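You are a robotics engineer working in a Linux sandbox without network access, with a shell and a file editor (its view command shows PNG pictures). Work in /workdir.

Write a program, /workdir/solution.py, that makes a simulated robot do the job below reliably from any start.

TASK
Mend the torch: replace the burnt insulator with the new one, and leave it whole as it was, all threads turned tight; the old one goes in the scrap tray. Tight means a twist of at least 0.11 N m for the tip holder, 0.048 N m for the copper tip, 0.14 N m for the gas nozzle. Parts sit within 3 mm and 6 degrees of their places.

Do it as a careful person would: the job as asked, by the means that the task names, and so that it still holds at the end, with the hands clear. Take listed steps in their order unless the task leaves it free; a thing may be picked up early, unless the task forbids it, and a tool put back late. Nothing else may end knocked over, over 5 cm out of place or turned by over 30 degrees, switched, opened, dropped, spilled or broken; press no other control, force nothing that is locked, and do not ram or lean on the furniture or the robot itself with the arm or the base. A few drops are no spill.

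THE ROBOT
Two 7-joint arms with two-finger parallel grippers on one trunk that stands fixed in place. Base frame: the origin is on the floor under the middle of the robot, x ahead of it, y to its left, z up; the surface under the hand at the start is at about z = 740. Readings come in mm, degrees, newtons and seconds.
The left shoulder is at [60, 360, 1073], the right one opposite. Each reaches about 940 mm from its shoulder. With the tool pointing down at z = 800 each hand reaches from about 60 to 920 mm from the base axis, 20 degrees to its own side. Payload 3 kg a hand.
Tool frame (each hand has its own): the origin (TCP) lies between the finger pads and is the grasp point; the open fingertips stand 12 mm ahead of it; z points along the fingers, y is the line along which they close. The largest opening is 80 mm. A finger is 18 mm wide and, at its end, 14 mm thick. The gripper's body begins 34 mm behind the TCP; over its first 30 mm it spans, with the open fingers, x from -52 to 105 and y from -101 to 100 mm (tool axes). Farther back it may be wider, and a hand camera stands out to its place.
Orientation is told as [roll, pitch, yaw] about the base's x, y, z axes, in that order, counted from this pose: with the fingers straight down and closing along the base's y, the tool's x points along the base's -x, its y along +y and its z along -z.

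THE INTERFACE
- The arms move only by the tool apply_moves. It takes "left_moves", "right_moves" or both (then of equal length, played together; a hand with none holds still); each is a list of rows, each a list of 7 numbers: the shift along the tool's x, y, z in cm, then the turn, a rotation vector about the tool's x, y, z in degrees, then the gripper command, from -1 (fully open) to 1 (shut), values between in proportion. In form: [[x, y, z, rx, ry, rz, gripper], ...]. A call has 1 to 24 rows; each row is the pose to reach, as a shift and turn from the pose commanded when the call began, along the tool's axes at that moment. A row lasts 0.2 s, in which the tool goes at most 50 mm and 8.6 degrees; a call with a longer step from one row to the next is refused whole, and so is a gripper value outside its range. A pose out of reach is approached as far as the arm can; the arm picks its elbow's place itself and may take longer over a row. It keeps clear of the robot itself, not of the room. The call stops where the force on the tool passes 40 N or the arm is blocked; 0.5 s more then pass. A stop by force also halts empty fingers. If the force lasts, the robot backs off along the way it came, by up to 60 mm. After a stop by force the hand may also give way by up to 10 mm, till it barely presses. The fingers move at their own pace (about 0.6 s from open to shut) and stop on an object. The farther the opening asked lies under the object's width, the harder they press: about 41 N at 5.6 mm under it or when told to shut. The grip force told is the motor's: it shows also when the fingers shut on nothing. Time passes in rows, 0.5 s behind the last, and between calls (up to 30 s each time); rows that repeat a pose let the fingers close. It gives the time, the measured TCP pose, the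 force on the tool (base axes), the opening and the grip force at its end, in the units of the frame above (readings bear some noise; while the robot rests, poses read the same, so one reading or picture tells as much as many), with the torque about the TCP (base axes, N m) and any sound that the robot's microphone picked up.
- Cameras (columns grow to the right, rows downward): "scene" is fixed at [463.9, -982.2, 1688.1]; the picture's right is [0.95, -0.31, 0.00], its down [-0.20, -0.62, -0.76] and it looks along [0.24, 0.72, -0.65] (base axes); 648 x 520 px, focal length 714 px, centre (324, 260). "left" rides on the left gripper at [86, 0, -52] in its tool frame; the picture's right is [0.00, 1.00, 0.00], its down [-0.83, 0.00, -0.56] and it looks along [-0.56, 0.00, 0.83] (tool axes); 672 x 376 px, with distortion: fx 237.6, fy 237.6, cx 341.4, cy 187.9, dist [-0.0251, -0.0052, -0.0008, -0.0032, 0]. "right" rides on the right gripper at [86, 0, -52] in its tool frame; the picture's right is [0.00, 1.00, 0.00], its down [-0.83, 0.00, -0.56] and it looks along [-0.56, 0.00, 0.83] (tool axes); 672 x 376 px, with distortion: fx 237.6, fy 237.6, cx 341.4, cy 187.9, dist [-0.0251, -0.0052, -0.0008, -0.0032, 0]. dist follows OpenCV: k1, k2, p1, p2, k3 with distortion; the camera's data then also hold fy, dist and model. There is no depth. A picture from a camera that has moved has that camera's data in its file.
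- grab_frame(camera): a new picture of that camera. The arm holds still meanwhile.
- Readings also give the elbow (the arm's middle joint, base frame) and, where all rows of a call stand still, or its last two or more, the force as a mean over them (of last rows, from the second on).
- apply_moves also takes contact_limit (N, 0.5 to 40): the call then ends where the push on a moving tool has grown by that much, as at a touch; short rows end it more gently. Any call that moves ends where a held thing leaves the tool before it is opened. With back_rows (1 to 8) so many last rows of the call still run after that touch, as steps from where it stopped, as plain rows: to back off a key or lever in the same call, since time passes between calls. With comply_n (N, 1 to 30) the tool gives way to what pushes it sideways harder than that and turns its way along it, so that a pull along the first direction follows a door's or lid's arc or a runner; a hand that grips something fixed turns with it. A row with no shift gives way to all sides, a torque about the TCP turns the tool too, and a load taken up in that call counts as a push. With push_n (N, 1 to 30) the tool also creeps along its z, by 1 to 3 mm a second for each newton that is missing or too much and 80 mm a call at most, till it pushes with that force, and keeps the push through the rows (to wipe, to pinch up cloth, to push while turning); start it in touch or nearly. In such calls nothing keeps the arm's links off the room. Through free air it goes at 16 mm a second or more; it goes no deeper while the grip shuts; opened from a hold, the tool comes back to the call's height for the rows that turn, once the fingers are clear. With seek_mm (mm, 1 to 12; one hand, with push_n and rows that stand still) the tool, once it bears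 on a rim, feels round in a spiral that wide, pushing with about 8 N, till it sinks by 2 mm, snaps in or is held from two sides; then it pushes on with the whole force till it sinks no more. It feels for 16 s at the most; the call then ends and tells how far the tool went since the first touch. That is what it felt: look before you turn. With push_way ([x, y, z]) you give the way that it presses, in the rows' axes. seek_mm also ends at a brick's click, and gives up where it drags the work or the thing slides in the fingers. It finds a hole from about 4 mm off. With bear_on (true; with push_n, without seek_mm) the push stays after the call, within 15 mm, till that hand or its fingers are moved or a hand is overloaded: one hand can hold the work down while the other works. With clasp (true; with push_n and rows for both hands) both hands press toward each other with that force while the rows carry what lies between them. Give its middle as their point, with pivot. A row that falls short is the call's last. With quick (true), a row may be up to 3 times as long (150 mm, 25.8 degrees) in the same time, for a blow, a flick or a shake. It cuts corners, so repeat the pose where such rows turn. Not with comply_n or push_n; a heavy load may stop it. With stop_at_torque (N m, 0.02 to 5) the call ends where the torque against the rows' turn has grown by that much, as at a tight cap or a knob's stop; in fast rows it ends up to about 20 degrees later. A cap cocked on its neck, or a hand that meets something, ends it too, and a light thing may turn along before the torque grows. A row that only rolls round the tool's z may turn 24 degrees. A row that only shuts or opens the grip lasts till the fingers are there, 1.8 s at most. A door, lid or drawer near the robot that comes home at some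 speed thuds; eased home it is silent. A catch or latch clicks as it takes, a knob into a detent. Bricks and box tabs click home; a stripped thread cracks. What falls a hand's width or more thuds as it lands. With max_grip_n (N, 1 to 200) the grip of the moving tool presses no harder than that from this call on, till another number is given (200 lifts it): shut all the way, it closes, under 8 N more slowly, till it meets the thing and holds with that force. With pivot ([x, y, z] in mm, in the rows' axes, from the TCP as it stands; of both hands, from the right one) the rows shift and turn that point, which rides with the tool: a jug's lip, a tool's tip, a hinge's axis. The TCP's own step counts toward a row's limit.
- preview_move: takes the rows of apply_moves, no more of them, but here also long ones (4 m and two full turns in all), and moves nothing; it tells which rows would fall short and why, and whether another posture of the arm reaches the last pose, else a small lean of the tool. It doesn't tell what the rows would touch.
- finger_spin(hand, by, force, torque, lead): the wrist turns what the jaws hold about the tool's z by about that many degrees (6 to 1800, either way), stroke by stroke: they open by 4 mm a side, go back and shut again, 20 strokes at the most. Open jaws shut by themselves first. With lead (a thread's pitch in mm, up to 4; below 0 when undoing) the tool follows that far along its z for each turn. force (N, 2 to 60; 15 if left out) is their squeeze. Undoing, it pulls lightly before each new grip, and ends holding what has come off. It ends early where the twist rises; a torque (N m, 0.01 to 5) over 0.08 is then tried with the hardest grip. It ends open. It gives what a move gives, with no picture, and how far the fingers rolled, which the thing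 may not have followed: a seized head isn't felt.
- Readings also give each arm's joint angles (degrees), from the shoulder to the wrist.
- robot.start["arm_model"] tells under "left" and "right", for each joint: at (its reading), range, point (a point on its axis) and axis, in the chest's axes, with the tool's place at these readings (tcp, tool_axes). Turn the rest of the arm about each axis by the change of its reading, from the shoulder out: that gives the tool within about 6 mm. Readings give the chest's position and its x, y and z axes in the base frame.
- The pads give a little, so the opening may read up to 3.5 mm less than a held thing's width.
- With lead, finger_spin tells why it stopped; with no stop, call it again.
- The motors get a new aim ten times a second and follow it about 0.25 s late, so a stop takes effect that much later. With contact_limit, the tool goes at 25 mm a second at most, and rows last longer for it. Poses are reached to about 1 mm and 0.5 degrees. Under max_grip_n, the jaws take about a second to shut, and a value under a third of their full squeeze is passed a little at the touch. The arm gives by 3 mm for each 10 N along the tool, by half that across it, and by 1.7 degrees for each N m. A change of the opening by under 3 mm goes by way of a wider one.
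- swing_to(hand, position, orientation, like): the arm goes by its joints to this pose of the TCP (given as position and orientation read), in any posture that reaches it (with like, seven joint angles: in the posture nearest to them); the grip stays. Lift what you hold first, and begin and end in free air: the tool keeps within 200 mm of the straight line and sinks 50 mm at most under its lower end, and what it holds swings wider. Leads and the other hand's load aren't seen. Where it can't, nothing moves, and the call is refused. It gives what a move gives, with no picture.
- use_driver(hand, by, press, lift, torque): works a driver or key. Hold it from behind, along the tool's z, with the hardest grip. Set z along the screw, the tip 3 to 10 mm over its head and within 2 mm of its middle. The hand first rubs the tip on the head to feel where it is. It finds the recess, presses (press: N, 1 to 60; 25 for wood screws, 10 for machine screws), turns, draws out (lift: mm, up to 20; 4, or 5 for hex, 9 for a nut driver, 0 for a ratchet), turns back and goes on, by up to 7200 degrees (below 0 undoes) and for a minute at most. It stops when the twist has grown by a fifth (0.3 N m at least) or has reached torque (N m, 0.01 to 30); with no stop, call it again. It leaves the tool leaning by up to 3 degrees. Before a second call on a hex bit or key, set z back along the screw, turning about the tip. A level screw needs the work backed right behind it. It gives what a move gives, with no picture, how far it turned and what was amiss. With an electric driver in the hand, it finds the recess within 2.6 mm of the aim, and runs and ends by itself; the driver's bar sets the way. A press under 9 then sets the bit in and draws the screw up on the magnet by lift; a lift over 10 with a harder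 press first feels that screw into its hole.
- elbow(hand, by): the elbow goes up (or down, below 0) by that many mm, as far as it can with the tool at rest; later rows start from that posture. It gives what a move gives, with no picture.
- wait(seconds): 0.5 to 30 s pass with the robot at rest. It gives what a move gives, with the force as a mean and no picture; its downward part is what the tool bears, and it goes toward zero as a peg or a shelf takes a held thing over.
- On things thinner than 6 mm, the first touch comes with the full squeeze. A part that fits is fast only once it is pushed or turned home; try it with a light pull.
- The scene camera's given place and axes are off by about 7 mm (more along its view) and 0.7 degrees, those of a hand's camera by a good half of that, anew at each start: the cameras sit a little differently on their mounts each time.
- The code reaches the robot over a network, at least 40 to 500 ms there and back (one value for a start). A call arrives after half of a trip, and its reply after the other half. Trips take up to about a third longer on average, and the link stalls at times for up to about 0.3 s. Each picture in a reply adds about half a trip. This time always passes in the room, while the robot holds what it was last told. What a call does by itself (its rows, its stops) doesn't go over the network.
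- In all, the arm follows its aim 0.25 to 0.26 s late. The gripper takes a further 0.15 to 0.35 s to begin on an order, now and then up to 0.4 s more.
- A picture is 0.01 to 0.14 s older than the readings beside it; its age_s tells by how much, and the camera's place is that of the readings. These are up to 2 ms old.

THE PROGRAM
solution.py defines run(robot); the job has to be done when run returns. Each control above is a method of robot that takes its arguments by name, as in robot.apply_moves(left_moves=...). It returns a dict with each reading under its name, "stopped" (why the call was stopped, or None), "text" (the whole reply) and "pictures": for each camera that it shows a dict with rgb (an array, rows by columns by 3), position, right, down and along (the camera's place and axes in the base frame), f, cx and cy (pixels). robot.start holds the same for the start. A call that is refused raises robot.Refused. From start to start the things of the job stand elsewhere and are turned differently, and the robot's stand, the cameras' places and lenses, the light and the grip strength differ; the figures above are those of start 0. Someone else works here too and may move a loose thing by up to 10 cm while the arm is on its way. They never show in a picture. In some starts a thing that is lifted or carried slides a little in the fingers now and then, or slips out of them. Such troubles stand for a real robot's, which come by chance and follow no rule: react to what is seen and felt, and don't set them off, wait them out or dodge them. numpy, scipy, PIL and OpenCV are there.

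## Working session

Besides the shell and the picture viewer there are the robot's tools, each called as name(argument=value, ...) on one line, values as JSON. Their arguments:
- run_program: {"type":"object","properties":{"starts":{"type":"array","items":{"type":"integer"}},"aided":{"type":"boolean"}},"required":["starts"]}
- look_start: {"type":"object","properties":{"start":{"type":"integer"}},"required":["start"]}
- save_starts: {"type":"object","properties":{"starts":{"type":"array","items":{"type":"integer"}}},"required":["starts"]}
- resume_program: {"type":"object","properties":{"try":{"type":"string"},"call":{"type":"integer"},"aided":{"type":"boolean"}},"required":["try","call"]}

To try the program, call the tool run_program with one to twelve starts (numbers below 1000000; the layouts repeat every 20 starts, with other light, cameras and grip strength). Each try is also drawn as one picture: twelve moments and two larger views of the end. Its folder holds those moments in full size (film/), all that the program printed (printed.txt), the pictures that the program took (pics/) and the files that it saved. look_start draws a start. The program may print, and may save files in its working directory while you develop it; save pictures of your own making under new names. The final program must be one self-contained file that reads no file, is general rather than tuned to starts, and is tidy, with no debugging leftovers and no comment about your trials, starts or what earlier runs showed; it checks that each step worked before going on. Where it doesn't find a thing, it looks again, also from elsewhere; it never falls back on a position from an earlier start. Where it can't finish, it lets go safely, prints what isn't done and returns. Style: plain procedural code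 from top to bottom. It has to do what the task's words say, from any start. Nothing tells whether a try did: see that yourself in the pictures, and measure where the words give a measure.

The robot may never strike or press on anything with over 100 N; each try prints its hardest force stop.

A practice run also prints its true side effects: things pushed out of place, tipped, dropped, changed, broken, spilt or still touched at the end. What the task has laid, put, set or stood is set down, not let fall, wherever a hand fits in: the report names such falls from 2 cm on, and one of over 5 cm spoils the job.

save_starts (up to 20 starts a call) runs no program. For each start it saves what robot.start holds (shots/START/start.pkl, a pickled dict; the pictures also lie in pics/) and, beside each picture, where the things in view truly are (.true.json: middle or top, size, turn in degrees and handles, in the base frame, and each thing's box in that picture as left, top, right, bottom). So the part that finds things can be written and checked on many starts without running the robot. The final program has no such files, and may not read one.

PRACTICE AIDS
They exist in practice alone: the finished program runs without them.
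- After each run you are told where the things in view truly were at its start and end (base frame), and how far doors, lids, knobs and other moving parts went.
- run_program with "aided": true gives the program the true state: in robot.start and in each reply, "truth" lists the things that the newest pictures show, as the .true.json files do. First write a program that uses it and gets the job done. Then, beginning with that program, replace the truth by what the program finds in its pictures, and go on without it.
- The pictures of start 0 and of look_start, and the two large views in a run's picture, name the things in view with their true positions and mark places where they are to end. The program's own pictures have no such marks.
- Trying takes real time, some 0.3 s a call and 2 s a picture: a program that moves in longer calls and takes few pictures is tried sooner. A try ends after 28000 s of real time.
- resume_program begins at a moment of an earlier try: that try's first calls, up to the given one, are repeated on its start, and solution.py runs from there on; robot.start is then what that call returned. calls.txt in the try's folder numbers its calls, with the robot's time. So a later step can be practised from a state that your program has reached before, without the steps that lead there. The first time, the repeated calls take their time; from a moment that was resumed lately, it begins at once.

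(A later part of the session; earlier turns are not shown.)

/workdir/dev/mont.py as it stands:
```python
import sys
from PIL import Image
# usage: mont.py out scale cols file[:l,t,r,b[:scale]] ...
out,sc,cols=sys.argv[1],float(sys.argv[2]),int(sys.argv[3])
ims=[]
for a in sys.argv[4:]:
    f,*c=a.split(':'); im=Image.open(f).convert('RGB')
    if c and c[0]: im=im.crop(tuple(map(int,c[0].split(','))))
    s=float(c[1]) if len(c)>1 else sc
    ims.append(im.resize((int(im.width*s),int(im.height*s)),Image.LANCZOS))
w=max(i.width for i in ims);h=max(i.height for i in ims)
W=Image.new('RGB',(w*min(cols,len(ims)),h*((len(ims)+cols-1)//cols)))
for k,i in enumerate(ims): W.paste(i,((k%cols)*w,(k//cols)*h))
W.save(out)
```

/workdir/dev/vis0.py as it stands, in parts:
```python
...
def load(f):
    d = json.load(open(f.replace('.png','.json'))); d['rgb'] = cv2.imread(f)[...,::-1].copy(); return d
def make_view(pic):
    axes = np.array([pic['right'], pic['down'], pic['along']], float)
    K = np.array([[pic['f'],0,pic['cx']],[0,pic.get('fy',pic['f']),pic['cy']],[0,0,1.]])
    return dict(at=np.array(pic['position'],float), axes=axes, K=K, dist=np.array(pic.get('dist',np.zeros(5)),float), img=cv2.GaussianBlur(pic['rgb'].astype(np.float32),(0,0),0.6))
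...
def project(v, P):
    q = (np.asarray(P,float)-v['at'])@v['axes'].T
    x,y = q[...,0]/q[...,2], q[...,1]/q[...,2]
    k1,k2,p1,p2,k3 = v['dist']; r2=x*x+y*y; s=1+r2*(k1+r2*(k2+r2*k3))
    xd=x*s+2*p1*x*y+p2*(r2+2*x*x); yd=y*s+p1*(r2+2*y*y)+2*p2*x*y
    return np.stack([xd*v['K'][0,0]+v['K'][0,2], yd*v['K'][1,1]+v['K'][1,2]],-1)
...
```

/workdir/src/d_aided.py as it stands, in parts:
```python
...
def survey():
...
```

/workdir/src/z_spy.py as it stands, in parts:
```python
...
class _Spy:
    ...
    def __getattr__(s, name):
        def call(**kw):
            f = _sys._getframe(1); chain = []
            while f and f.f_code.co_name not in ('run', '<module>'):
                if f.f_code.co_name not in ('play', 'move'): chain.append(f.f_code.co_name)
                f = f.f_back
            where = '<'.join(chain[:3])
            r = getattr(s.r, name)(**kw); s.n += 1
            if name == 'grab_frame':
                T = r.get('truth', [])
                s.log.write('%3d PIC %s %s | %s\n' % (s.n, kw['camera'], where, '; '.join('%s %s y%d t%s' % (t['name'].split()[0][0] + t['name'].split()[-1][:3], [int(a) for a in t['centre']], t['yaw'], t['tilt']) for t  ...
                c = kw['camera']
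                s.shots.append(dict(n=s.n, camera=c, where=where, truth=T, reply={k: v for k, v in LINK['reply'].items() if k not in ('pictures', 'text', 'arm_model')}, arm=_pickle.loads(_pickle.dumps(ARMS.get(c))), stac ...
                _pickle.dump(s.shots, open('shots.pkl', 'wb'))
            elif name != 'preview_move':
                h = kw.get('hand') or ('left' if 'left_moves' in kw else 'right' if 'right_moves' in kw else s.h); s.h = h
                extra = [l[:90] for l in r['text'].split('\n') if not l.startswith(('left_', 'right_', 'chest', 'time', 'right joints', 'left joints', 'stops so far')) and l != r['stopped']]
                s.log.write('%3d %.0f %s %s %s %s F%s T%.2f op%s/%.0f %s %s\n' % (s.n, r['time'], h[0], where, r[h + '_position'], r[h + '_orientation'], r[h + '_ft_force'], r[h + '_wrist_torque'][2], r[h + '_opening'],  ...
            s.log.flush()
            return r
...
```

```bash
cd /workdir; grep -n -B32 -A14 "MOVED" runs/021_start18/log.txt | cut -d- -f2- | cut -c1-165
```

```text
 95 210 l set_gap<pull_off [660.2, 49.7, 832.8] [0.1, 0.1, -27.4] F[-0.6, -0.1, 0.7] T-0.05 op19.7/20  
 96 213 l lift_off<pull_off [660.0, 49.5, 874.9] [0.1, 0.1, -27.4] F[-0.5, -0.6, -0.5] T-0.02 op19.6/20  
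 97 PIC left shoot<sight_load | nins [642, 90, 746] y48 t0; gnoz [520, 160, 781] y180 t0; bins [660, 50, 866] y-90 t0; stra [468, -44, 755] y-56 t0
 98 217 l travel<scrap [468.0, -44.1, 874.4] [0.3, 0.3, 10.2] F[0.4, 0.7, -0.4] T-0.01 op19.6/20  
 99 218 l travel<scrap [468.3, -44.8, 848.7] [0.0, 0.0, 10.2] F[0.4, -0.5, -0.3] T0.00 op19.6/20  
100 PIC left shoot<sight_tray<scrap | nins [642, 90, 746] y48 t0; gdif [580, 310, 747] y-73 t0; thol [441, 290, 754] y17 t0; ctip [441, 290, 780] y17 t0; gnoz [520, 
101 222 l set_down<scrap [467.8, -44.3, 766.8] [0.0, 0.0, 10.1] F[0.8, 0.3, -0.4] T0.05 op19.6/20  
102 225 l lower_until_touch<set_down<scrap [468.8, -44.1, 758.7] [0.0, 0.0, 10.2] F[0.7, 0.0, -0.4] T0.03 op19.6/20 row 9 : F changed by as much as was asked; the co
103 226 l set_gap<let_go<set_down [468.4, -43.8, 758.7] [0.0, 0.0, 10.1] F[0.3, -0.3, 0.3] T-0.01 op31.4/0  
104 227 l let_go<set_down<scrap [468.6, -43.6, 795.5] [0.0, 0.0, 10.1] F[0.5, 0.8, 0.1] T-0.02 op31.4/0  
105 PIC left shoot<scrap | nins [642, 90, 746] y48 t0; gdif [580, 310, 747] y-73 t0; gnoz [520, 160, 781] y180 t0; bins [469, -44, 750] y-53 t0; stra [468, -44, 755]
106 229 l travel<pick_up<fetch [468.8, -44.6, 842.5] [0.0, 0.0, 10.1] F[-0.3, 0.3, -0.3] T-0.02 op31.4/0  
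107 234 l travel<pick_up<fetch [610.7, 66.1, 841.5] [-0.2, 15.1, -176.0] F[0.1, 0.2, 0.5] T0.00 op49.4/0  
108 236 l travel<pick_up<fetch [641.8, 89.9, 842.0] [0.1, 18.2, 145.1] F[-0.3, 1.5, 0.4] T-0.01 op49.4/0  
109 237 l travel<pick_up<fetch [641.4, 90.0, 796.3] [0.2, 18.2, 145.3] F[0.0, -0.2, 0.0] T0.02 op49.4/0  
110 PIC left shoot<sight<pick_up | nins [642, 90, 746] y48 t0; gnoz [520, 160, 781] y180 t0; bins [469, -44, 750] y-53 t0; stra [468, -44, 755] y-56 t0
111 239 l pick_up<fetch<put_on [642.1, 90.1, 771.4] [0.0, 18.1, 145.1] F[0.0, 0.2, -0.1] T0.01 op34.6/0  
112 240 l pick_up<fetch<put_on [642.7, 89.1, 756.4] [0.1, 18.1, 145.2] F[-0.8, -0.2, -0.2] T-0.02 op34.6/0  
113 242 l set_gap<pick_up<fetch [642.7, 89.1, 756.4] [0.0, 18.1, 145.2] F[0.3, 0.5, 0.1] T0.01 op19.5/18  
114 244 l pick_up<fetch<put_on [642.6, 89.2, 785.2] [0.0, 18.1, 145.1] F[0.5, -1.1, -0.3] T0.01 op19.5/18  
115 PIC left shoot<pick_up<fetch | nins [642, 90, 775] y47 t0; gnoz [520, 160, 781] y180 t0; bins [469, -44, 750] y-53 t0; stra [468, -44, 755] y-56 t0
116 245 l travel<park<fetch [640.7, 89.9, 846.0] [0.1, 18.2, 145.2] F[0.7, -0.1, 0.1] T0.00 op19.5/18  
117 250 l travel<park<fetch [444.2, -211.9, 847.5] [0.2, 18.1, -81.3] F[-0.1, 0.2, 0.6] T0.02 op19.5/19  ['left hand out of reach, approached as far as the arm can: 
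118 PIC left shoot<sight_load<park | nins [445, -213, 837] y-179 t0; gnoz [520, 160, 781] y180 t0; bins [469, -44, 750] y-53 t0; stra [468, -44, 755] y-56 t0
119 251 l set_down<park<fetch [444.2, -211.8, 847.3] [0.2, 18.2, -81.3] F[-0.2, -0.8, -0.5] T-0.01 op19.5/18  ['left hand out of reach, approached as far as the arm 
120 256 l lower_until_touch<set_down<park [445.2, -210.9, 818.8] [-0.1, 17.8, -81.4] F[0.5, -0.2, -0.1] T-0.04 op19.5/19  
121 262 l lower_until_touch<set_down<park [444.5, -211.3, 789.6] [-0.1, 17.8, -81.4] F[0.1, -0.2, 0.0] T0.02 op19.5/19  
122 267 l lower_until_touch<set_down<park [444.6, -211.4, 760.7] [-0.1, 17.8, -81.4] F[0.3, 0.0, 0.2] T-0.02 op19.5/19  
123 269 l lower_until_touch<set_down<park [444.5, -211.3, 756.3] [-0.1, 17.8, -81.4] F[-0.1, -0.1, 0.5] T0.00 op19.5/18 row 7 : F changed by as much as was asked; th
124 271 l set_gap<let_go<set_down [444.3, -210.8, 756.3] [-0.1, 17.8, -81.4] F[-0.6, -0.1, -0.4] T0.02 op31.7/0  
125 272 l let_go<set_down<park [445.7, -210.2, 791.7] [-0.2, 17.8, -81.4] F[-0.2, 0.4, 0.2] T0.03 op31.7/0  
126 PIC left shoot<sight<park | nins [444, -212, 746] y-179 t0; gnoz [520, 160, 781] y180 t0; stra [468, -44, 755] y-56 t0
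250.  740.] [444.0, -212.0, 746.0]
127 273 l travel<pick_up<fetch [445.2, -211.0, 797.9] [-0.1, 17.8, -81.4] F[0.4, 0.2, 0.5] T0.01 op31.7/0  
128 275 l travel<pick_up<fetch [444.8, -211.1, 797.5] [-0.1, 0.0, -56.0] F[0.3, 0.5, -0.1] T0.00 op49.6/0  
129 PIC left shoot<sight<pick_up | nins [444, -212, 746] y-179 t0; gnoz [520, 160, 781] y180 t0; stra [468, -44, 755] y-56 t0
130 276 l pick_up<fetch<put_on [444.6, -211.6, 771.4] [-0.2, -0.1, -56.2] F[0.1, -0.8, 0.1] T0.00 op34.8/0  
131 278 l pick_up<fetch<put_on [444.5, -211.8, 755.0] [-0.2, -0.1, -56.2] F[-0.3, 0.1, -0.3] T0.00 op33.8/0  
132 280 l set_gap<pick_up<fetch [444.4, -211.8, 755.0] [-0.2, -0.1, -56.2] F[-1.1, 0.2, 0.5] T-0.01 op20.0/19  
133 281 l pick_up<fetch<put_on [446.3, -211.4, 783.5] [-0.2, -0.1, -56.2] F[-0.5, 0.2, 0.4] T0.00 op20.0/19  
134 PIC left shoot<pick_up<fetch | nins [446, -212, 775] y-179 t0; gnoz [520, 160, 781] y180 t0; stra [468, -44, 755] y-56 t0
135 283 l travel<slide_on<put_on [444.5, -212.6, 874.4] [-0.2, -0.1, -56.2] F[-0.1, -0.1, 1.4] T-0.03 op20.0/19  
136 286 l travel<slide_on<put_on [661.1, 51.8, 873.7] [-0.2, 0.3, -27.1] F[0.4, 0.6, 0.3] T0.05 op20.0/19  
137 PIC left shoot<sight_load<slide_on | nins [661, 52, 865] y-150 t0; gnoz [520, 160, 781] y180 t0; bins [469, -44, 750] y-53 t0; stra [468, -44, 755] y-56 t0
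138 288 l slide_on<put_on [661.0, 51.4, 855.6] [0.0, 0.3, -27.0] F[0.5, 0.6, -0.1] T-0.03 op20.0/20  
139 289 l settle<slide_on<put_on [660.9, 51.3, 855.7] [0.0, 0.3, -27.1] F[0.4, -0.4, 0.5] T-0.01 op20.0/19  
140 290 l settle<slide_on<put_on [661.0, 51.3, 855.4] [0.0, 0.3, -27.1] F[-0.4, 1.0, -0.2] T-0.02 op20.0/20  
```

```bash
cd /workdir; ls runs/021_start1/pics | grep png | tr '\n' ' '; grep PIC runs/021_start1/log.txt | cut -d'|' -f1 | tr '\n' ';'; cat > dev/data.py <<'E'
import pickle, json, cv2, glob, numpy as np, os
def loadpic(f):
    d = json.load(open(f.replace('.png', '.json'))); d['rgb'] = cv2.imread(f)[..., ::-1].copy()
    for k in ('position', 'right', 'down', 'along'): d[k] = np.array(d[k])
    return d
NAMES = {'nozzle': 'gas nozzle', 'diffuser': 'gas diffuser', 'holder': 'tip holder', 'burnt': 'burnt insulator', 'new': 'new insulator'}
def shots(run):
    out = []
    for s in pickle.load(open(f'/workdir/runs/{run}/shots.pkl', 'rb')):
        f = f'/workdir/runs/{run}/pics/{s["n"]:03d}_{s["camera"]}.png'
        if os.path.exists(f): out.append(dict(s, file=f, T={t['name']: t for t in s['truth']}))
    return out
def layout(k):
    k %= 20
    return json.load(open(f'/workdir/runs/{"012" if k<10 else "013"}_start{k}/survey.json'))
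E
python - <<'E'
import sys; sys.path.insert(0,'dev')
from data import *
fs=[]
for r in ('021_start1','021_start2','021_start9','021_start18'):
    S=shots(r); print(r,len(S))
    fs+= [s['file'] for s in S if s['where'].startswith('shoot<sight<pick_up')][-4:]
import os
os.system('python dev/mont.py /tmp/m.png 0.6 4 '+' '.join(fs))
E
```

```text
000_left.png 000_right.png 000_scene.png 004_left.png 005_right.png 006_scene.png 008_right.png 011_right.png 013_right.png 017_right.png 021_right.png 050_right.png 054_right.png 060_right.png 069_right.png 074_right.png 080_right.png 106_right.png 109_right.png 115_right.png 124_right.png 127_right.png 133_right.png 137_right.png 143_right.png 149_right.png 154_right.png 157_right.png 163_right.png 166_right.png 171_right.png 174_right.png 178_right.png 184_right.png 187_right.png 191_right.png 206_right.png 215_right.png 243_right.png 252_right.png 255_right.png 261_right.png 266_right.png 271_right.png 274_right.png 278_right.png 284_right.png 288_right.png 292_right.png 303_right.png 329_right.png   3 PIC left shoot<survey ;  4 PIC right shoot<survey ;  5 PIC scene shoot<survey ;  7 PIC right shoot<survey ;  9 PIC right shoot<survey ; 11 PIC right shoot<survey ; 14 PIC right shoot<survey ; 17 PIC right shoot<survey ; 37 PIC right shoot<sight_load ; 40 PIC right shoot<sight_load<park ; 45 PIC right shoot<sight<park ; 52 PIC right shoot<sight_load ; 56 PIC right shoot<sight_load<park ; 61 PIC right shoot<sight<park ; 80 PIC right shoot<sight_load ; 83 PIC right shoot<sight_load<park ; 88 PIC right shoot<sight<park ; 96 PIC right shoot<sight_load ; 99 PIC right shoot<sight_tray<scrap ;104 PIC right shoot<scrap ;108 PIC right shoot<sight<pick_up ;113 PIC right shoot<pick_up<fetch ;118 PIC right shoot<sight_load<park ;123 PIC right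 shoot<sight<park ;126 PIC right shoot<sight<pick_up ;131 PIC right shoot<pick_up<fetch ;134 PIC right shoot<sight_load<slide_on ;138 PIC right shoot<slide_on<put_on ;141 PIC right shoot<put_on ;145 PIC right shoot<sight<pick_up ;150 PIC right shoot<pick_up<fetch ;153 PIC right shoot<sight_load<slide_on ;157 PIC right shoot<slide_on<screw_on ;169 PIC right shoot<screw_on ;177 PIC right shoot<tighten_holder ;204 PIC right shoot<tighten_holder ;212 PIC right shoot<tighten_tip ;215 PIC right shoot<sight<pick_up ;221 PIC right shoot<pick_up<fetch ;225 PIC right shoot<sight_load<slide_on ;230 PIC right shoot<slide_on<put_on ;233 PIC right shoot<put_on ;237 PIC right shoot<sight<pick_up ;242 PIC right shoot<pick_up<fetch ;246 PIC right shoot<sight_load<slide_on ;250 PIC right shoot<slide_on<screw_on ;259 PIC right shoot<screw_on ;284 PIC right shoot<tighten_nozzle ;021_start1 6
021_start2 9
021_start9 6
021_start18 7
```

View /tmp/m.png

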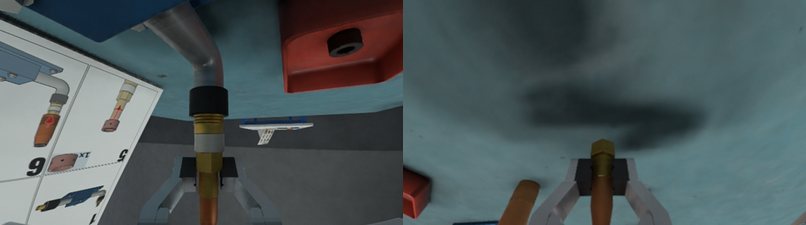

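```bash
cd /workdir; python - <<'E'
s=open('dev/data.py').read()
a=s.index('    for s in pickle'); b=s.index('    return out')
s=s[:a]+'''    files = sorted(f for f in glob.glob(f'/workdir/runs/{run}/pics/*.png') if not os.path.basename(f).startswith('000'))
    for s, f in zip(pickle.load(open(f'/workdir/runs/{run}/shots.pkl', 'rb')), files):
        assert s['camera'] in f
        out.append(dict(s, file=f, T={t['name']: t for t in s['truth']}))
'''+s[b:]
open('dev/data.py','w').write(s)
E
python - <<'E'
import sys; sys.path.insert(0,'dev')
from data import *
fs=[]
for r in ('021_start1','021_start2','021_start9','021_start18'):
    S=shots(r); print(r,len(S))
    P=[s['file'] for s in S if s['where'].startswith('shoot<sight<pick_up')]
    fs+= P[:1]+P[-3:]
import os
os.system('python dev/mont.py /tmp/m.png 0.6 4 '+' '.join(fs))
fs=[]
for r in ('021_start1','021_start6','021_start18'):
    S=shots(r)
    fs+= [s['file'] for s in S[4:8]]
os.system('python dev/mont.py /tmp/m2.png 0.6 4 '+' '.join(fs))
E
```

```text
021_start1 48
021_start2 44
021_start9 44
021_start18 48
```

View /tmp/m.png

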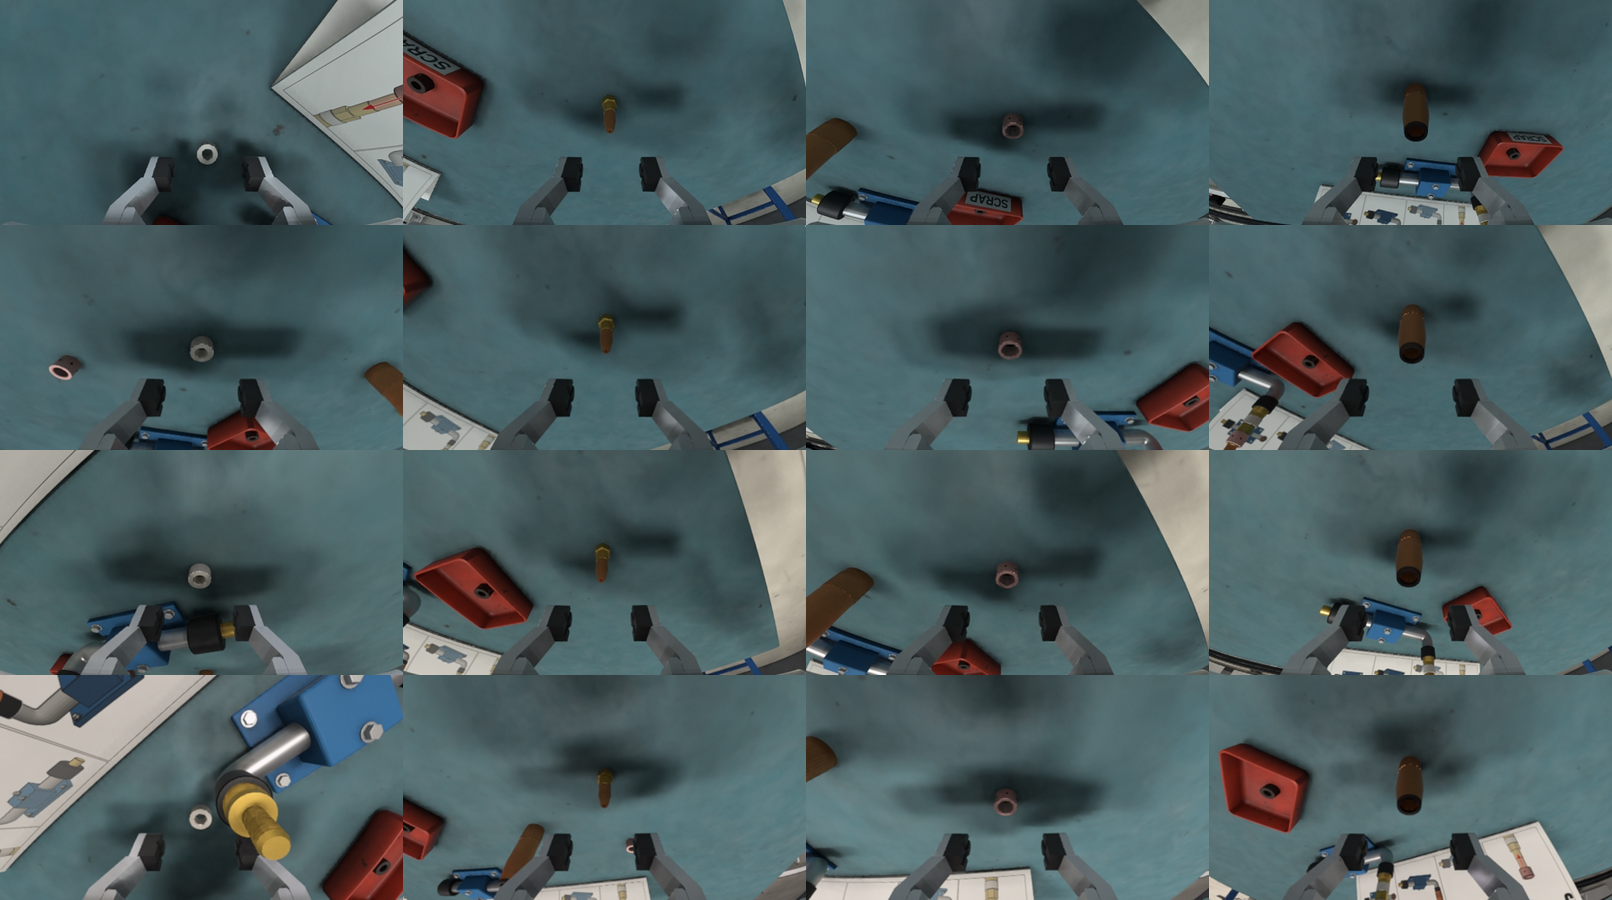

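View /tmp/m2.png

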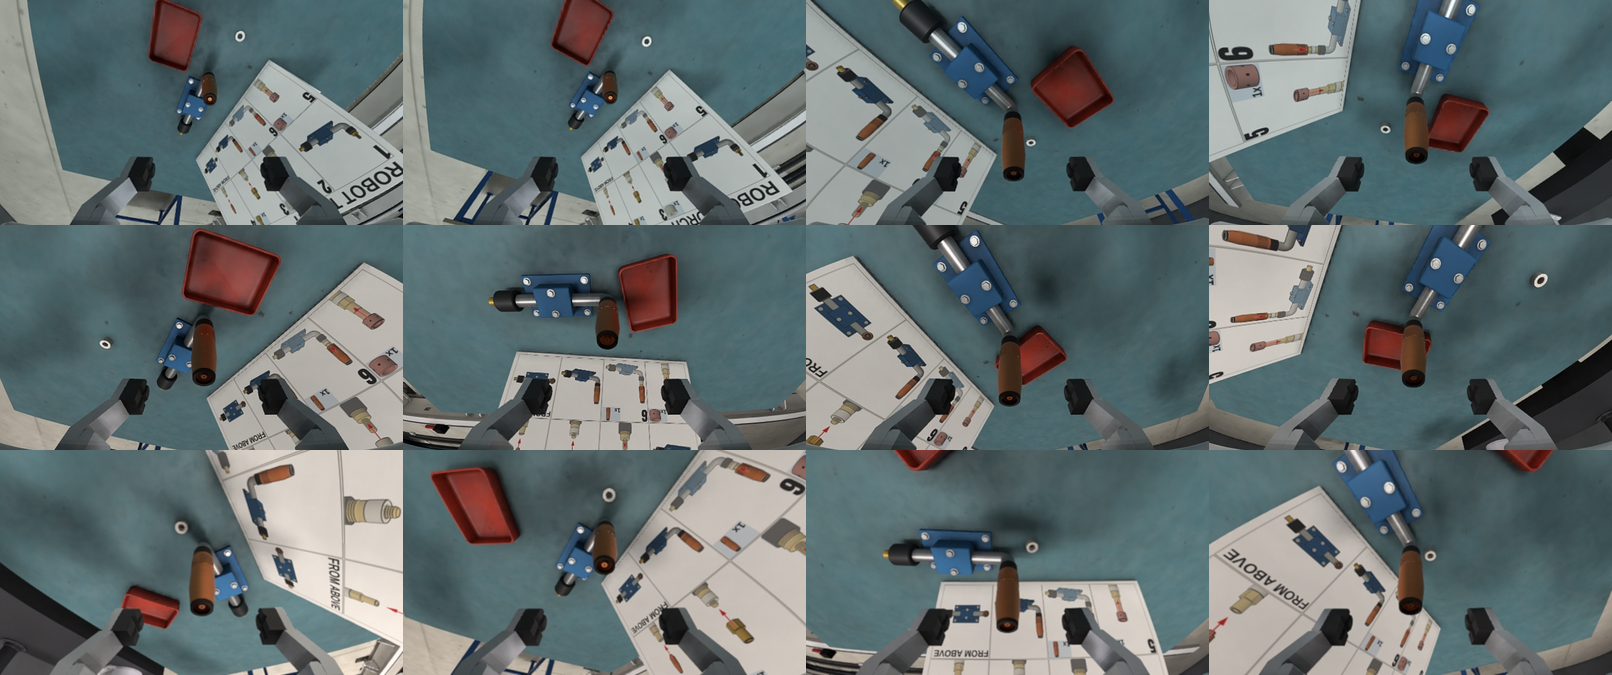

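```bash
cd /workdir; for k in 1 6 18; do sed -n 6,19p runs/021_start$k/log.txt | grep -v PIC | cut -c1-200; done; grep -l "out of reach" runs/021*/log.txt; grep -h "out of reach\|would meet" runs/021*/log.txt | cut -c1-90; sed -i 's/extra = \[l\[:90\]/extra = [l[:220]/' src/z_spy.py
```

```text
  6 11 r survey [680.8, -101.3, 1040.4] [0.0, 0.0, 0.0] F[0.8, 0.1, -0.9] T0.01 op80.2/0  
  8 14 r travel<survey [793.8, -77.9, 1041.0] [0.1, -0.1, -66.9] F[0.2, 0.2, 0.2] T0.00 op80.2/0  ['right hand out of reach, approached as far as the arm can: row 9 (row 9: the arm is stretc']
 10 16 r travel<survey [795.4, -81.9, 1039.1] [0.1, -0.2, -56.3] F[0.1, 0.0, -0.1] T-0.01 op80.2/0  ['right hand out of reach, approached as far as the arm can: row 2 (row 2: the arm is stretc']
 12 20 r travel<survey [777.2, -138.8, 1039.8] [0.2, -0.2, 49.0] F[0.3, -0.2, 0.1] T-0.01 op80.2/0  
 13 21 r travel<survey [778.7, -137.4, 920.2] [0.2, -0.1, 49.0] F[-0.5, 0.9, -0.5] T-0.04 op80.2/0  
 15 23 r travel<survey [778.5, -138.0, 924.2] [0.2, -0.2, 49.0] F[0.5, -1.2, 0.1] T-0.03 op80.2/0  
 16 25 r travel<survey [818.7, -124.7, 925.4] [0.2, -0.2, 108.9] F[-0.2, 0.7, -1.3] T-0.01 op80.2/0  
 18 28 r travel<reach_onto_torch<feel_axis [810.0, -101.2, 926.3] [0.2, -0.3, 63.7] F[-0.7, -0.2, 0.2] T-0.01 op44.0/0  
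 19 29 r travel<reach_onto_torch<feel_axis [810.1, -101.0, 924.4] [0.2, -0.3, 63.8] F[0.1, -0.5, 0.0] T-0.03 op44.0/0  
  6 9 r survey [579.6, -0.1, 1039.0] [-0.2, 0.1, 0.0] F[-0.5, -0.3, 0.2] T-0.01 op80.1/0  
  8 12 r travel<survey [698.0, 21.1, 1040.1] [0.1, 0.0, -60.9] F[-0.5, 0.2, 0.6] T0.01 op80.1/0  
  9 13 r travel<survey [698.4, 21.1, 926.1] [0.1, 0.0, -60.9] F[-0.7, -0.2, 0.0] T0.01 op80.1/0  
 11 15 r travel<survey [697.7, 20.2, 955.1] [0.1, 0.0, -60.8] F[-0.1, 0.6, -0.5] T0.04 op80.1/0  
 12 17 r travel<survey [709.3, 0.1, 954.2] [0.0, 0.0, -0.8] F[0.1, 0.0, -0.4] T-0.02 op80.1/0  
 14 20 r travel<survey [684.3, -42.1, 955.1] [0.0, -0.1, 59.3] F[0.0, 0.5, -0.1] T0.04 op80.1/0  
 15 21 r travel<survey [684.0, -42.4, 919.5] [0.1, 0.0, 59.1] F[0.0, 0.6, -0.5] T-0.01 op80.1/0  
 17 23 r travel<survey [683.9, -42.9, 924.3] [0.1, 0.0, 59.2] F[-0.2, -0.1, -0.1] T0.03 op80.1/0  
 18 25 r travel<survey [722.6, -21.7, 925.1] [0.1, 0.0, 119.0] F[0.0, 0.0, 0.3] T-0.01 op80.1/0  
  6 9 l survey [529.9, 51.6, 1040.9] [0.0, 0.0, 0.0] F[-0.1, 0.3, -0.1] T-0.04 op80.0/0  
  8 13 l travel<survey [670.7, 73.9, 1040.0] [-0.2, -0.1, -117.5] F[0.5, -0.6, -0.4] T-0.01 op80.0/0  
  9 14 l travel<survey [671.6, 73.7, 924.6] [-0.1, -0.1, -117.3] F[-0.3, -0.3, 0.4] T-0.02 op80.0/0  
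 11 16 l travel<survey [671.7, 73.0, 954.5] [-0.1, -0.1, -117.3] F[-0.3, 0.0, -0.2] T-0.02 op80.0/0  
 12 18 l travel<survey [660.2, 49.2, 955.7] [0.0, -0.3, -57.0] F[0.7, 0.3, 0.0] T-0.03 op80.0/0  
 14 21 l travel<survey [610.5, 46.5, 954.0] [-0.1, 0.0, 3.0] F[-0.4, -0.9, -0.1] T-0.03 op80.0/0  
 15 22 l travel<survey [611.4, 47.5, 920.7] [-0.1, 0.0, 2.8] F[0.6, -0.3, 0.4] T0.00 op80.0/0  
 17 23 l travel<survey [611.0, 47.5, 924.5] [-0.1, 0.0, 2.8] F[-0.9, 0.1, -0.1] T-0.02 op80.0/0  
 18 25 l travel<survey [649.1, 27.8, 925.0] [0.2, 0.3, 62.6] F[-0.3, -0.8, -0.6] T0.02 op80.0/0  
runs/021_start1/log.txt
runs/021_start18/log.txt
  8 14 r travel<survey [793.8, -77.9, 1041.0] [0.1, -0.1, -66.9] F[0.2, 0.2, 0.2] T0.00 op
 10 16 r travel<survey [795.4, -81.9, 1039.1] [0.1, -0.2, -56.3] F[0.1, 0.0, -0.1] T-0.01 
117 250 l travel<park<fetch [444.2, -211.9, 847.5] [0.2, 18.1, -81.3] F[-0.1, 0.2, 0.6] T0
119 251 l set_down<park<fetch [444.2, -211.8, 847.3] [0.2, 18.2, -81.3] F[-0.2, -0.8, -0.5
```

```bash
cd /workdir; cat > dev/col.py <<'E'
import sys; sys.path.insert(0,'/workdir/dev')
from data import *
from vis0 import make_view, project
import collections
C=collections.defaultdict(list)
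for r in ('015_start0','021_start1','021_start2','021_start6','021_start8','021_start9','021_start18'):
    for s in shots(r):
        if s['camera']=='scene' or not (s['where'].startswith('shoot<sight<') or 'survey' in s['where']): continue
        v=make_view(loadpic(s['file'])); im=v['img']+4
        u=np.log(im[...,0]/im[...,1]); w=np.log(im[...,2]/im[...,1]); L=im.mean(2)
        teal=(u<-0.12)&(u>-0.45)&(abs(w-.03)<.15)
        u0,w0,L0=np.median(u[teal]),np.median(w[teal]),np.median(L[teal])
        F=np.stack([u-u0,w-w0,L/L0],-1)
        C['tablemed'].append([[u0,w0,L0/100]])
        def at(P,rad=0):
            p=project(v,np.array(P,float)); 
            if not(20<p[0]<650 and 20<p[1]<250): return None
            return int(p[0]),int(p[1])
        for n,full in NAMES.items():
            t=s['T'].get(full)
            if not t or t['centre'][2]>800: continue
            p=at(t['centre'])
            if not p: continue
            d=np.linalg.norm(v['at']-t['centre']); R=int(237/d*(45 if n in('nozzle','holder') else 20))
            if n=='burnt': continue
            sub=F[max(0,p[1]-R):p[1]+R,max(0,p[0]-R):p[0]+R]
            m=cv2.erode((sub[...,0]>0.12).astype(np.uint8),np.ones((3,3)))
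            k,lab,st,cen=cv2.connectedComponentsWithStats(m)
            if k<2: continue
            j=1+np.argmin(np.linalg.norm(cen[1:]-R,axis=1))
            if st[j,4]<0.8*m.sum(): continue
            C[n+('_near' if d<190 else '_far')].append(sub[lab==j][::max(1,st[j,4]//100)])
            ring=cv2.dilate((lab==j).astype(np.uint8),np.ones((25,25)))&~cv2.dilate((lab==j).astype(np.uint8),np.ones((11,11)))
            C['around'].append(sub[ring>0][::20])
        t=s['T'].get('scrap tray')
        if t and at(t['centre']): p=at(t['centre']); C['tray'].append(F[p[1]-12:p[1]+12:3,p[0]-12:p[0]+12:3].reshape(-1,3))
        if 'survey' in s['where'] and s['axis'] is not None:
            p=at(s['axis']+[0,-75,38])
            if p: C['blue'].append(F[p[1]-2:p[1]+2,p[0]-2:p[0]+2].reshape(-1,3))
            p=at(s['axis']+[0,0,105])
            if p: C['nozzle_on'].append(F[p[1]-8:p[1]+8:2,p[0]-8:p[0]+8:2].reshape(-1,3))
            c=layout(int(r.split('start')[1]))['T']['leaflet']; a=np.radians(c['yaw']+90); n=np.array([np.cos(a),np.sin(a),0]); e=np.array([-n[1],n[0],0])
            for q in range(-180,181,30):
                p=at(np.array([*c['centre'][:2],740])-n*92+[0,0,14]+q*e)
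                if p: C['card'].append(F[p[1],p[0]][None])
np.set_printoptions(precision=2,suppress=True)
for k,v in C.items():
    X=np.vstack(v); print('%-14s'%k,len(v),*[np.percentile(X[:,i],[3,20,50,80,97]) for i in range(3)])
E
python dev/col.py
```

```text
tablemed       104 [-0.34 -0.31 -0.28 -0.26 -0.24] [0.02 0.03 0.04 0.05 0.06] [0.81 0.87 0.94 1.02 1.1 ]
new_far        37 [0.19 0.25 0.28 0.3  0.33] [-0.16 -0.1  -0.08 -0.07 -0.05] [0.52 0.76 1.49 1.99 2.3 ]
around         94 [-0.08 -0.04 -0.01  0.02  0.05] [-0.02 -0.01  0.    0.01  0.02] [0.35 0.45 0.66 0.97 1.11]
tray           34 [0.37 0.95 1.08 1.2  1.31] [-0.29 -0.22 -0.18 -0.13 -0.05] [0.24 0.72 0.83 0.95 1.07]
blue           28 [-0.32 -0.3  -0.28 -0.23  0.85] [-0.52  0.28  0.29  0.3   0.31] [0.55 0.8  0.86 0.95 1.15]
nozzle_on      28 [0.59 0.64 0.69 0.77 0.91] [-0.57 -0.52 -0.49 -0.46 -0.42] [0.44 0.46 0.51 0.63 0.82]
card           263 [0.25 0.27 0.28 0.29 0.34] [-0.21 -0.07 -0.07 -0.06 -0.05] [1.09 1.58 1.76 1.85 2.  ]
nozzle_near    15 [0.33 0.51 0.61 0.65 1.02] [-0.68 -0.5  -0.44 -0.24 -0.09] [0.13 0.22 0.45 0.52 0.61]
diffuser_near  14 [0.35 0.43 0.5  0.53 0.55] [-0.1  -0.08 -0.07 -0.05 -0.03] [0.3  0.42 0.6  0.86 1.16]
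holder_near    15 [0.27 0.38 0.48 0.65 0.69] [-0.94 -0.79 -0.54 -0.46 -0.2 ] [0.31 0.42 0.49 0.59 0.78]
diffuser_far   2 [0.27 0.4  0.44 0.5  0.57] [-0.09 -0.08 -0.07 -0.06 -0.04] [0.39 0.55 0.69 1.2  2.01]
new_near       11 [0.2  0.26 0.29 0.31 0.32] [-0.14 -0.1  -0.09 -0.08 -0.05] [0.42 0.61 0.94 1.15 1.97]
```

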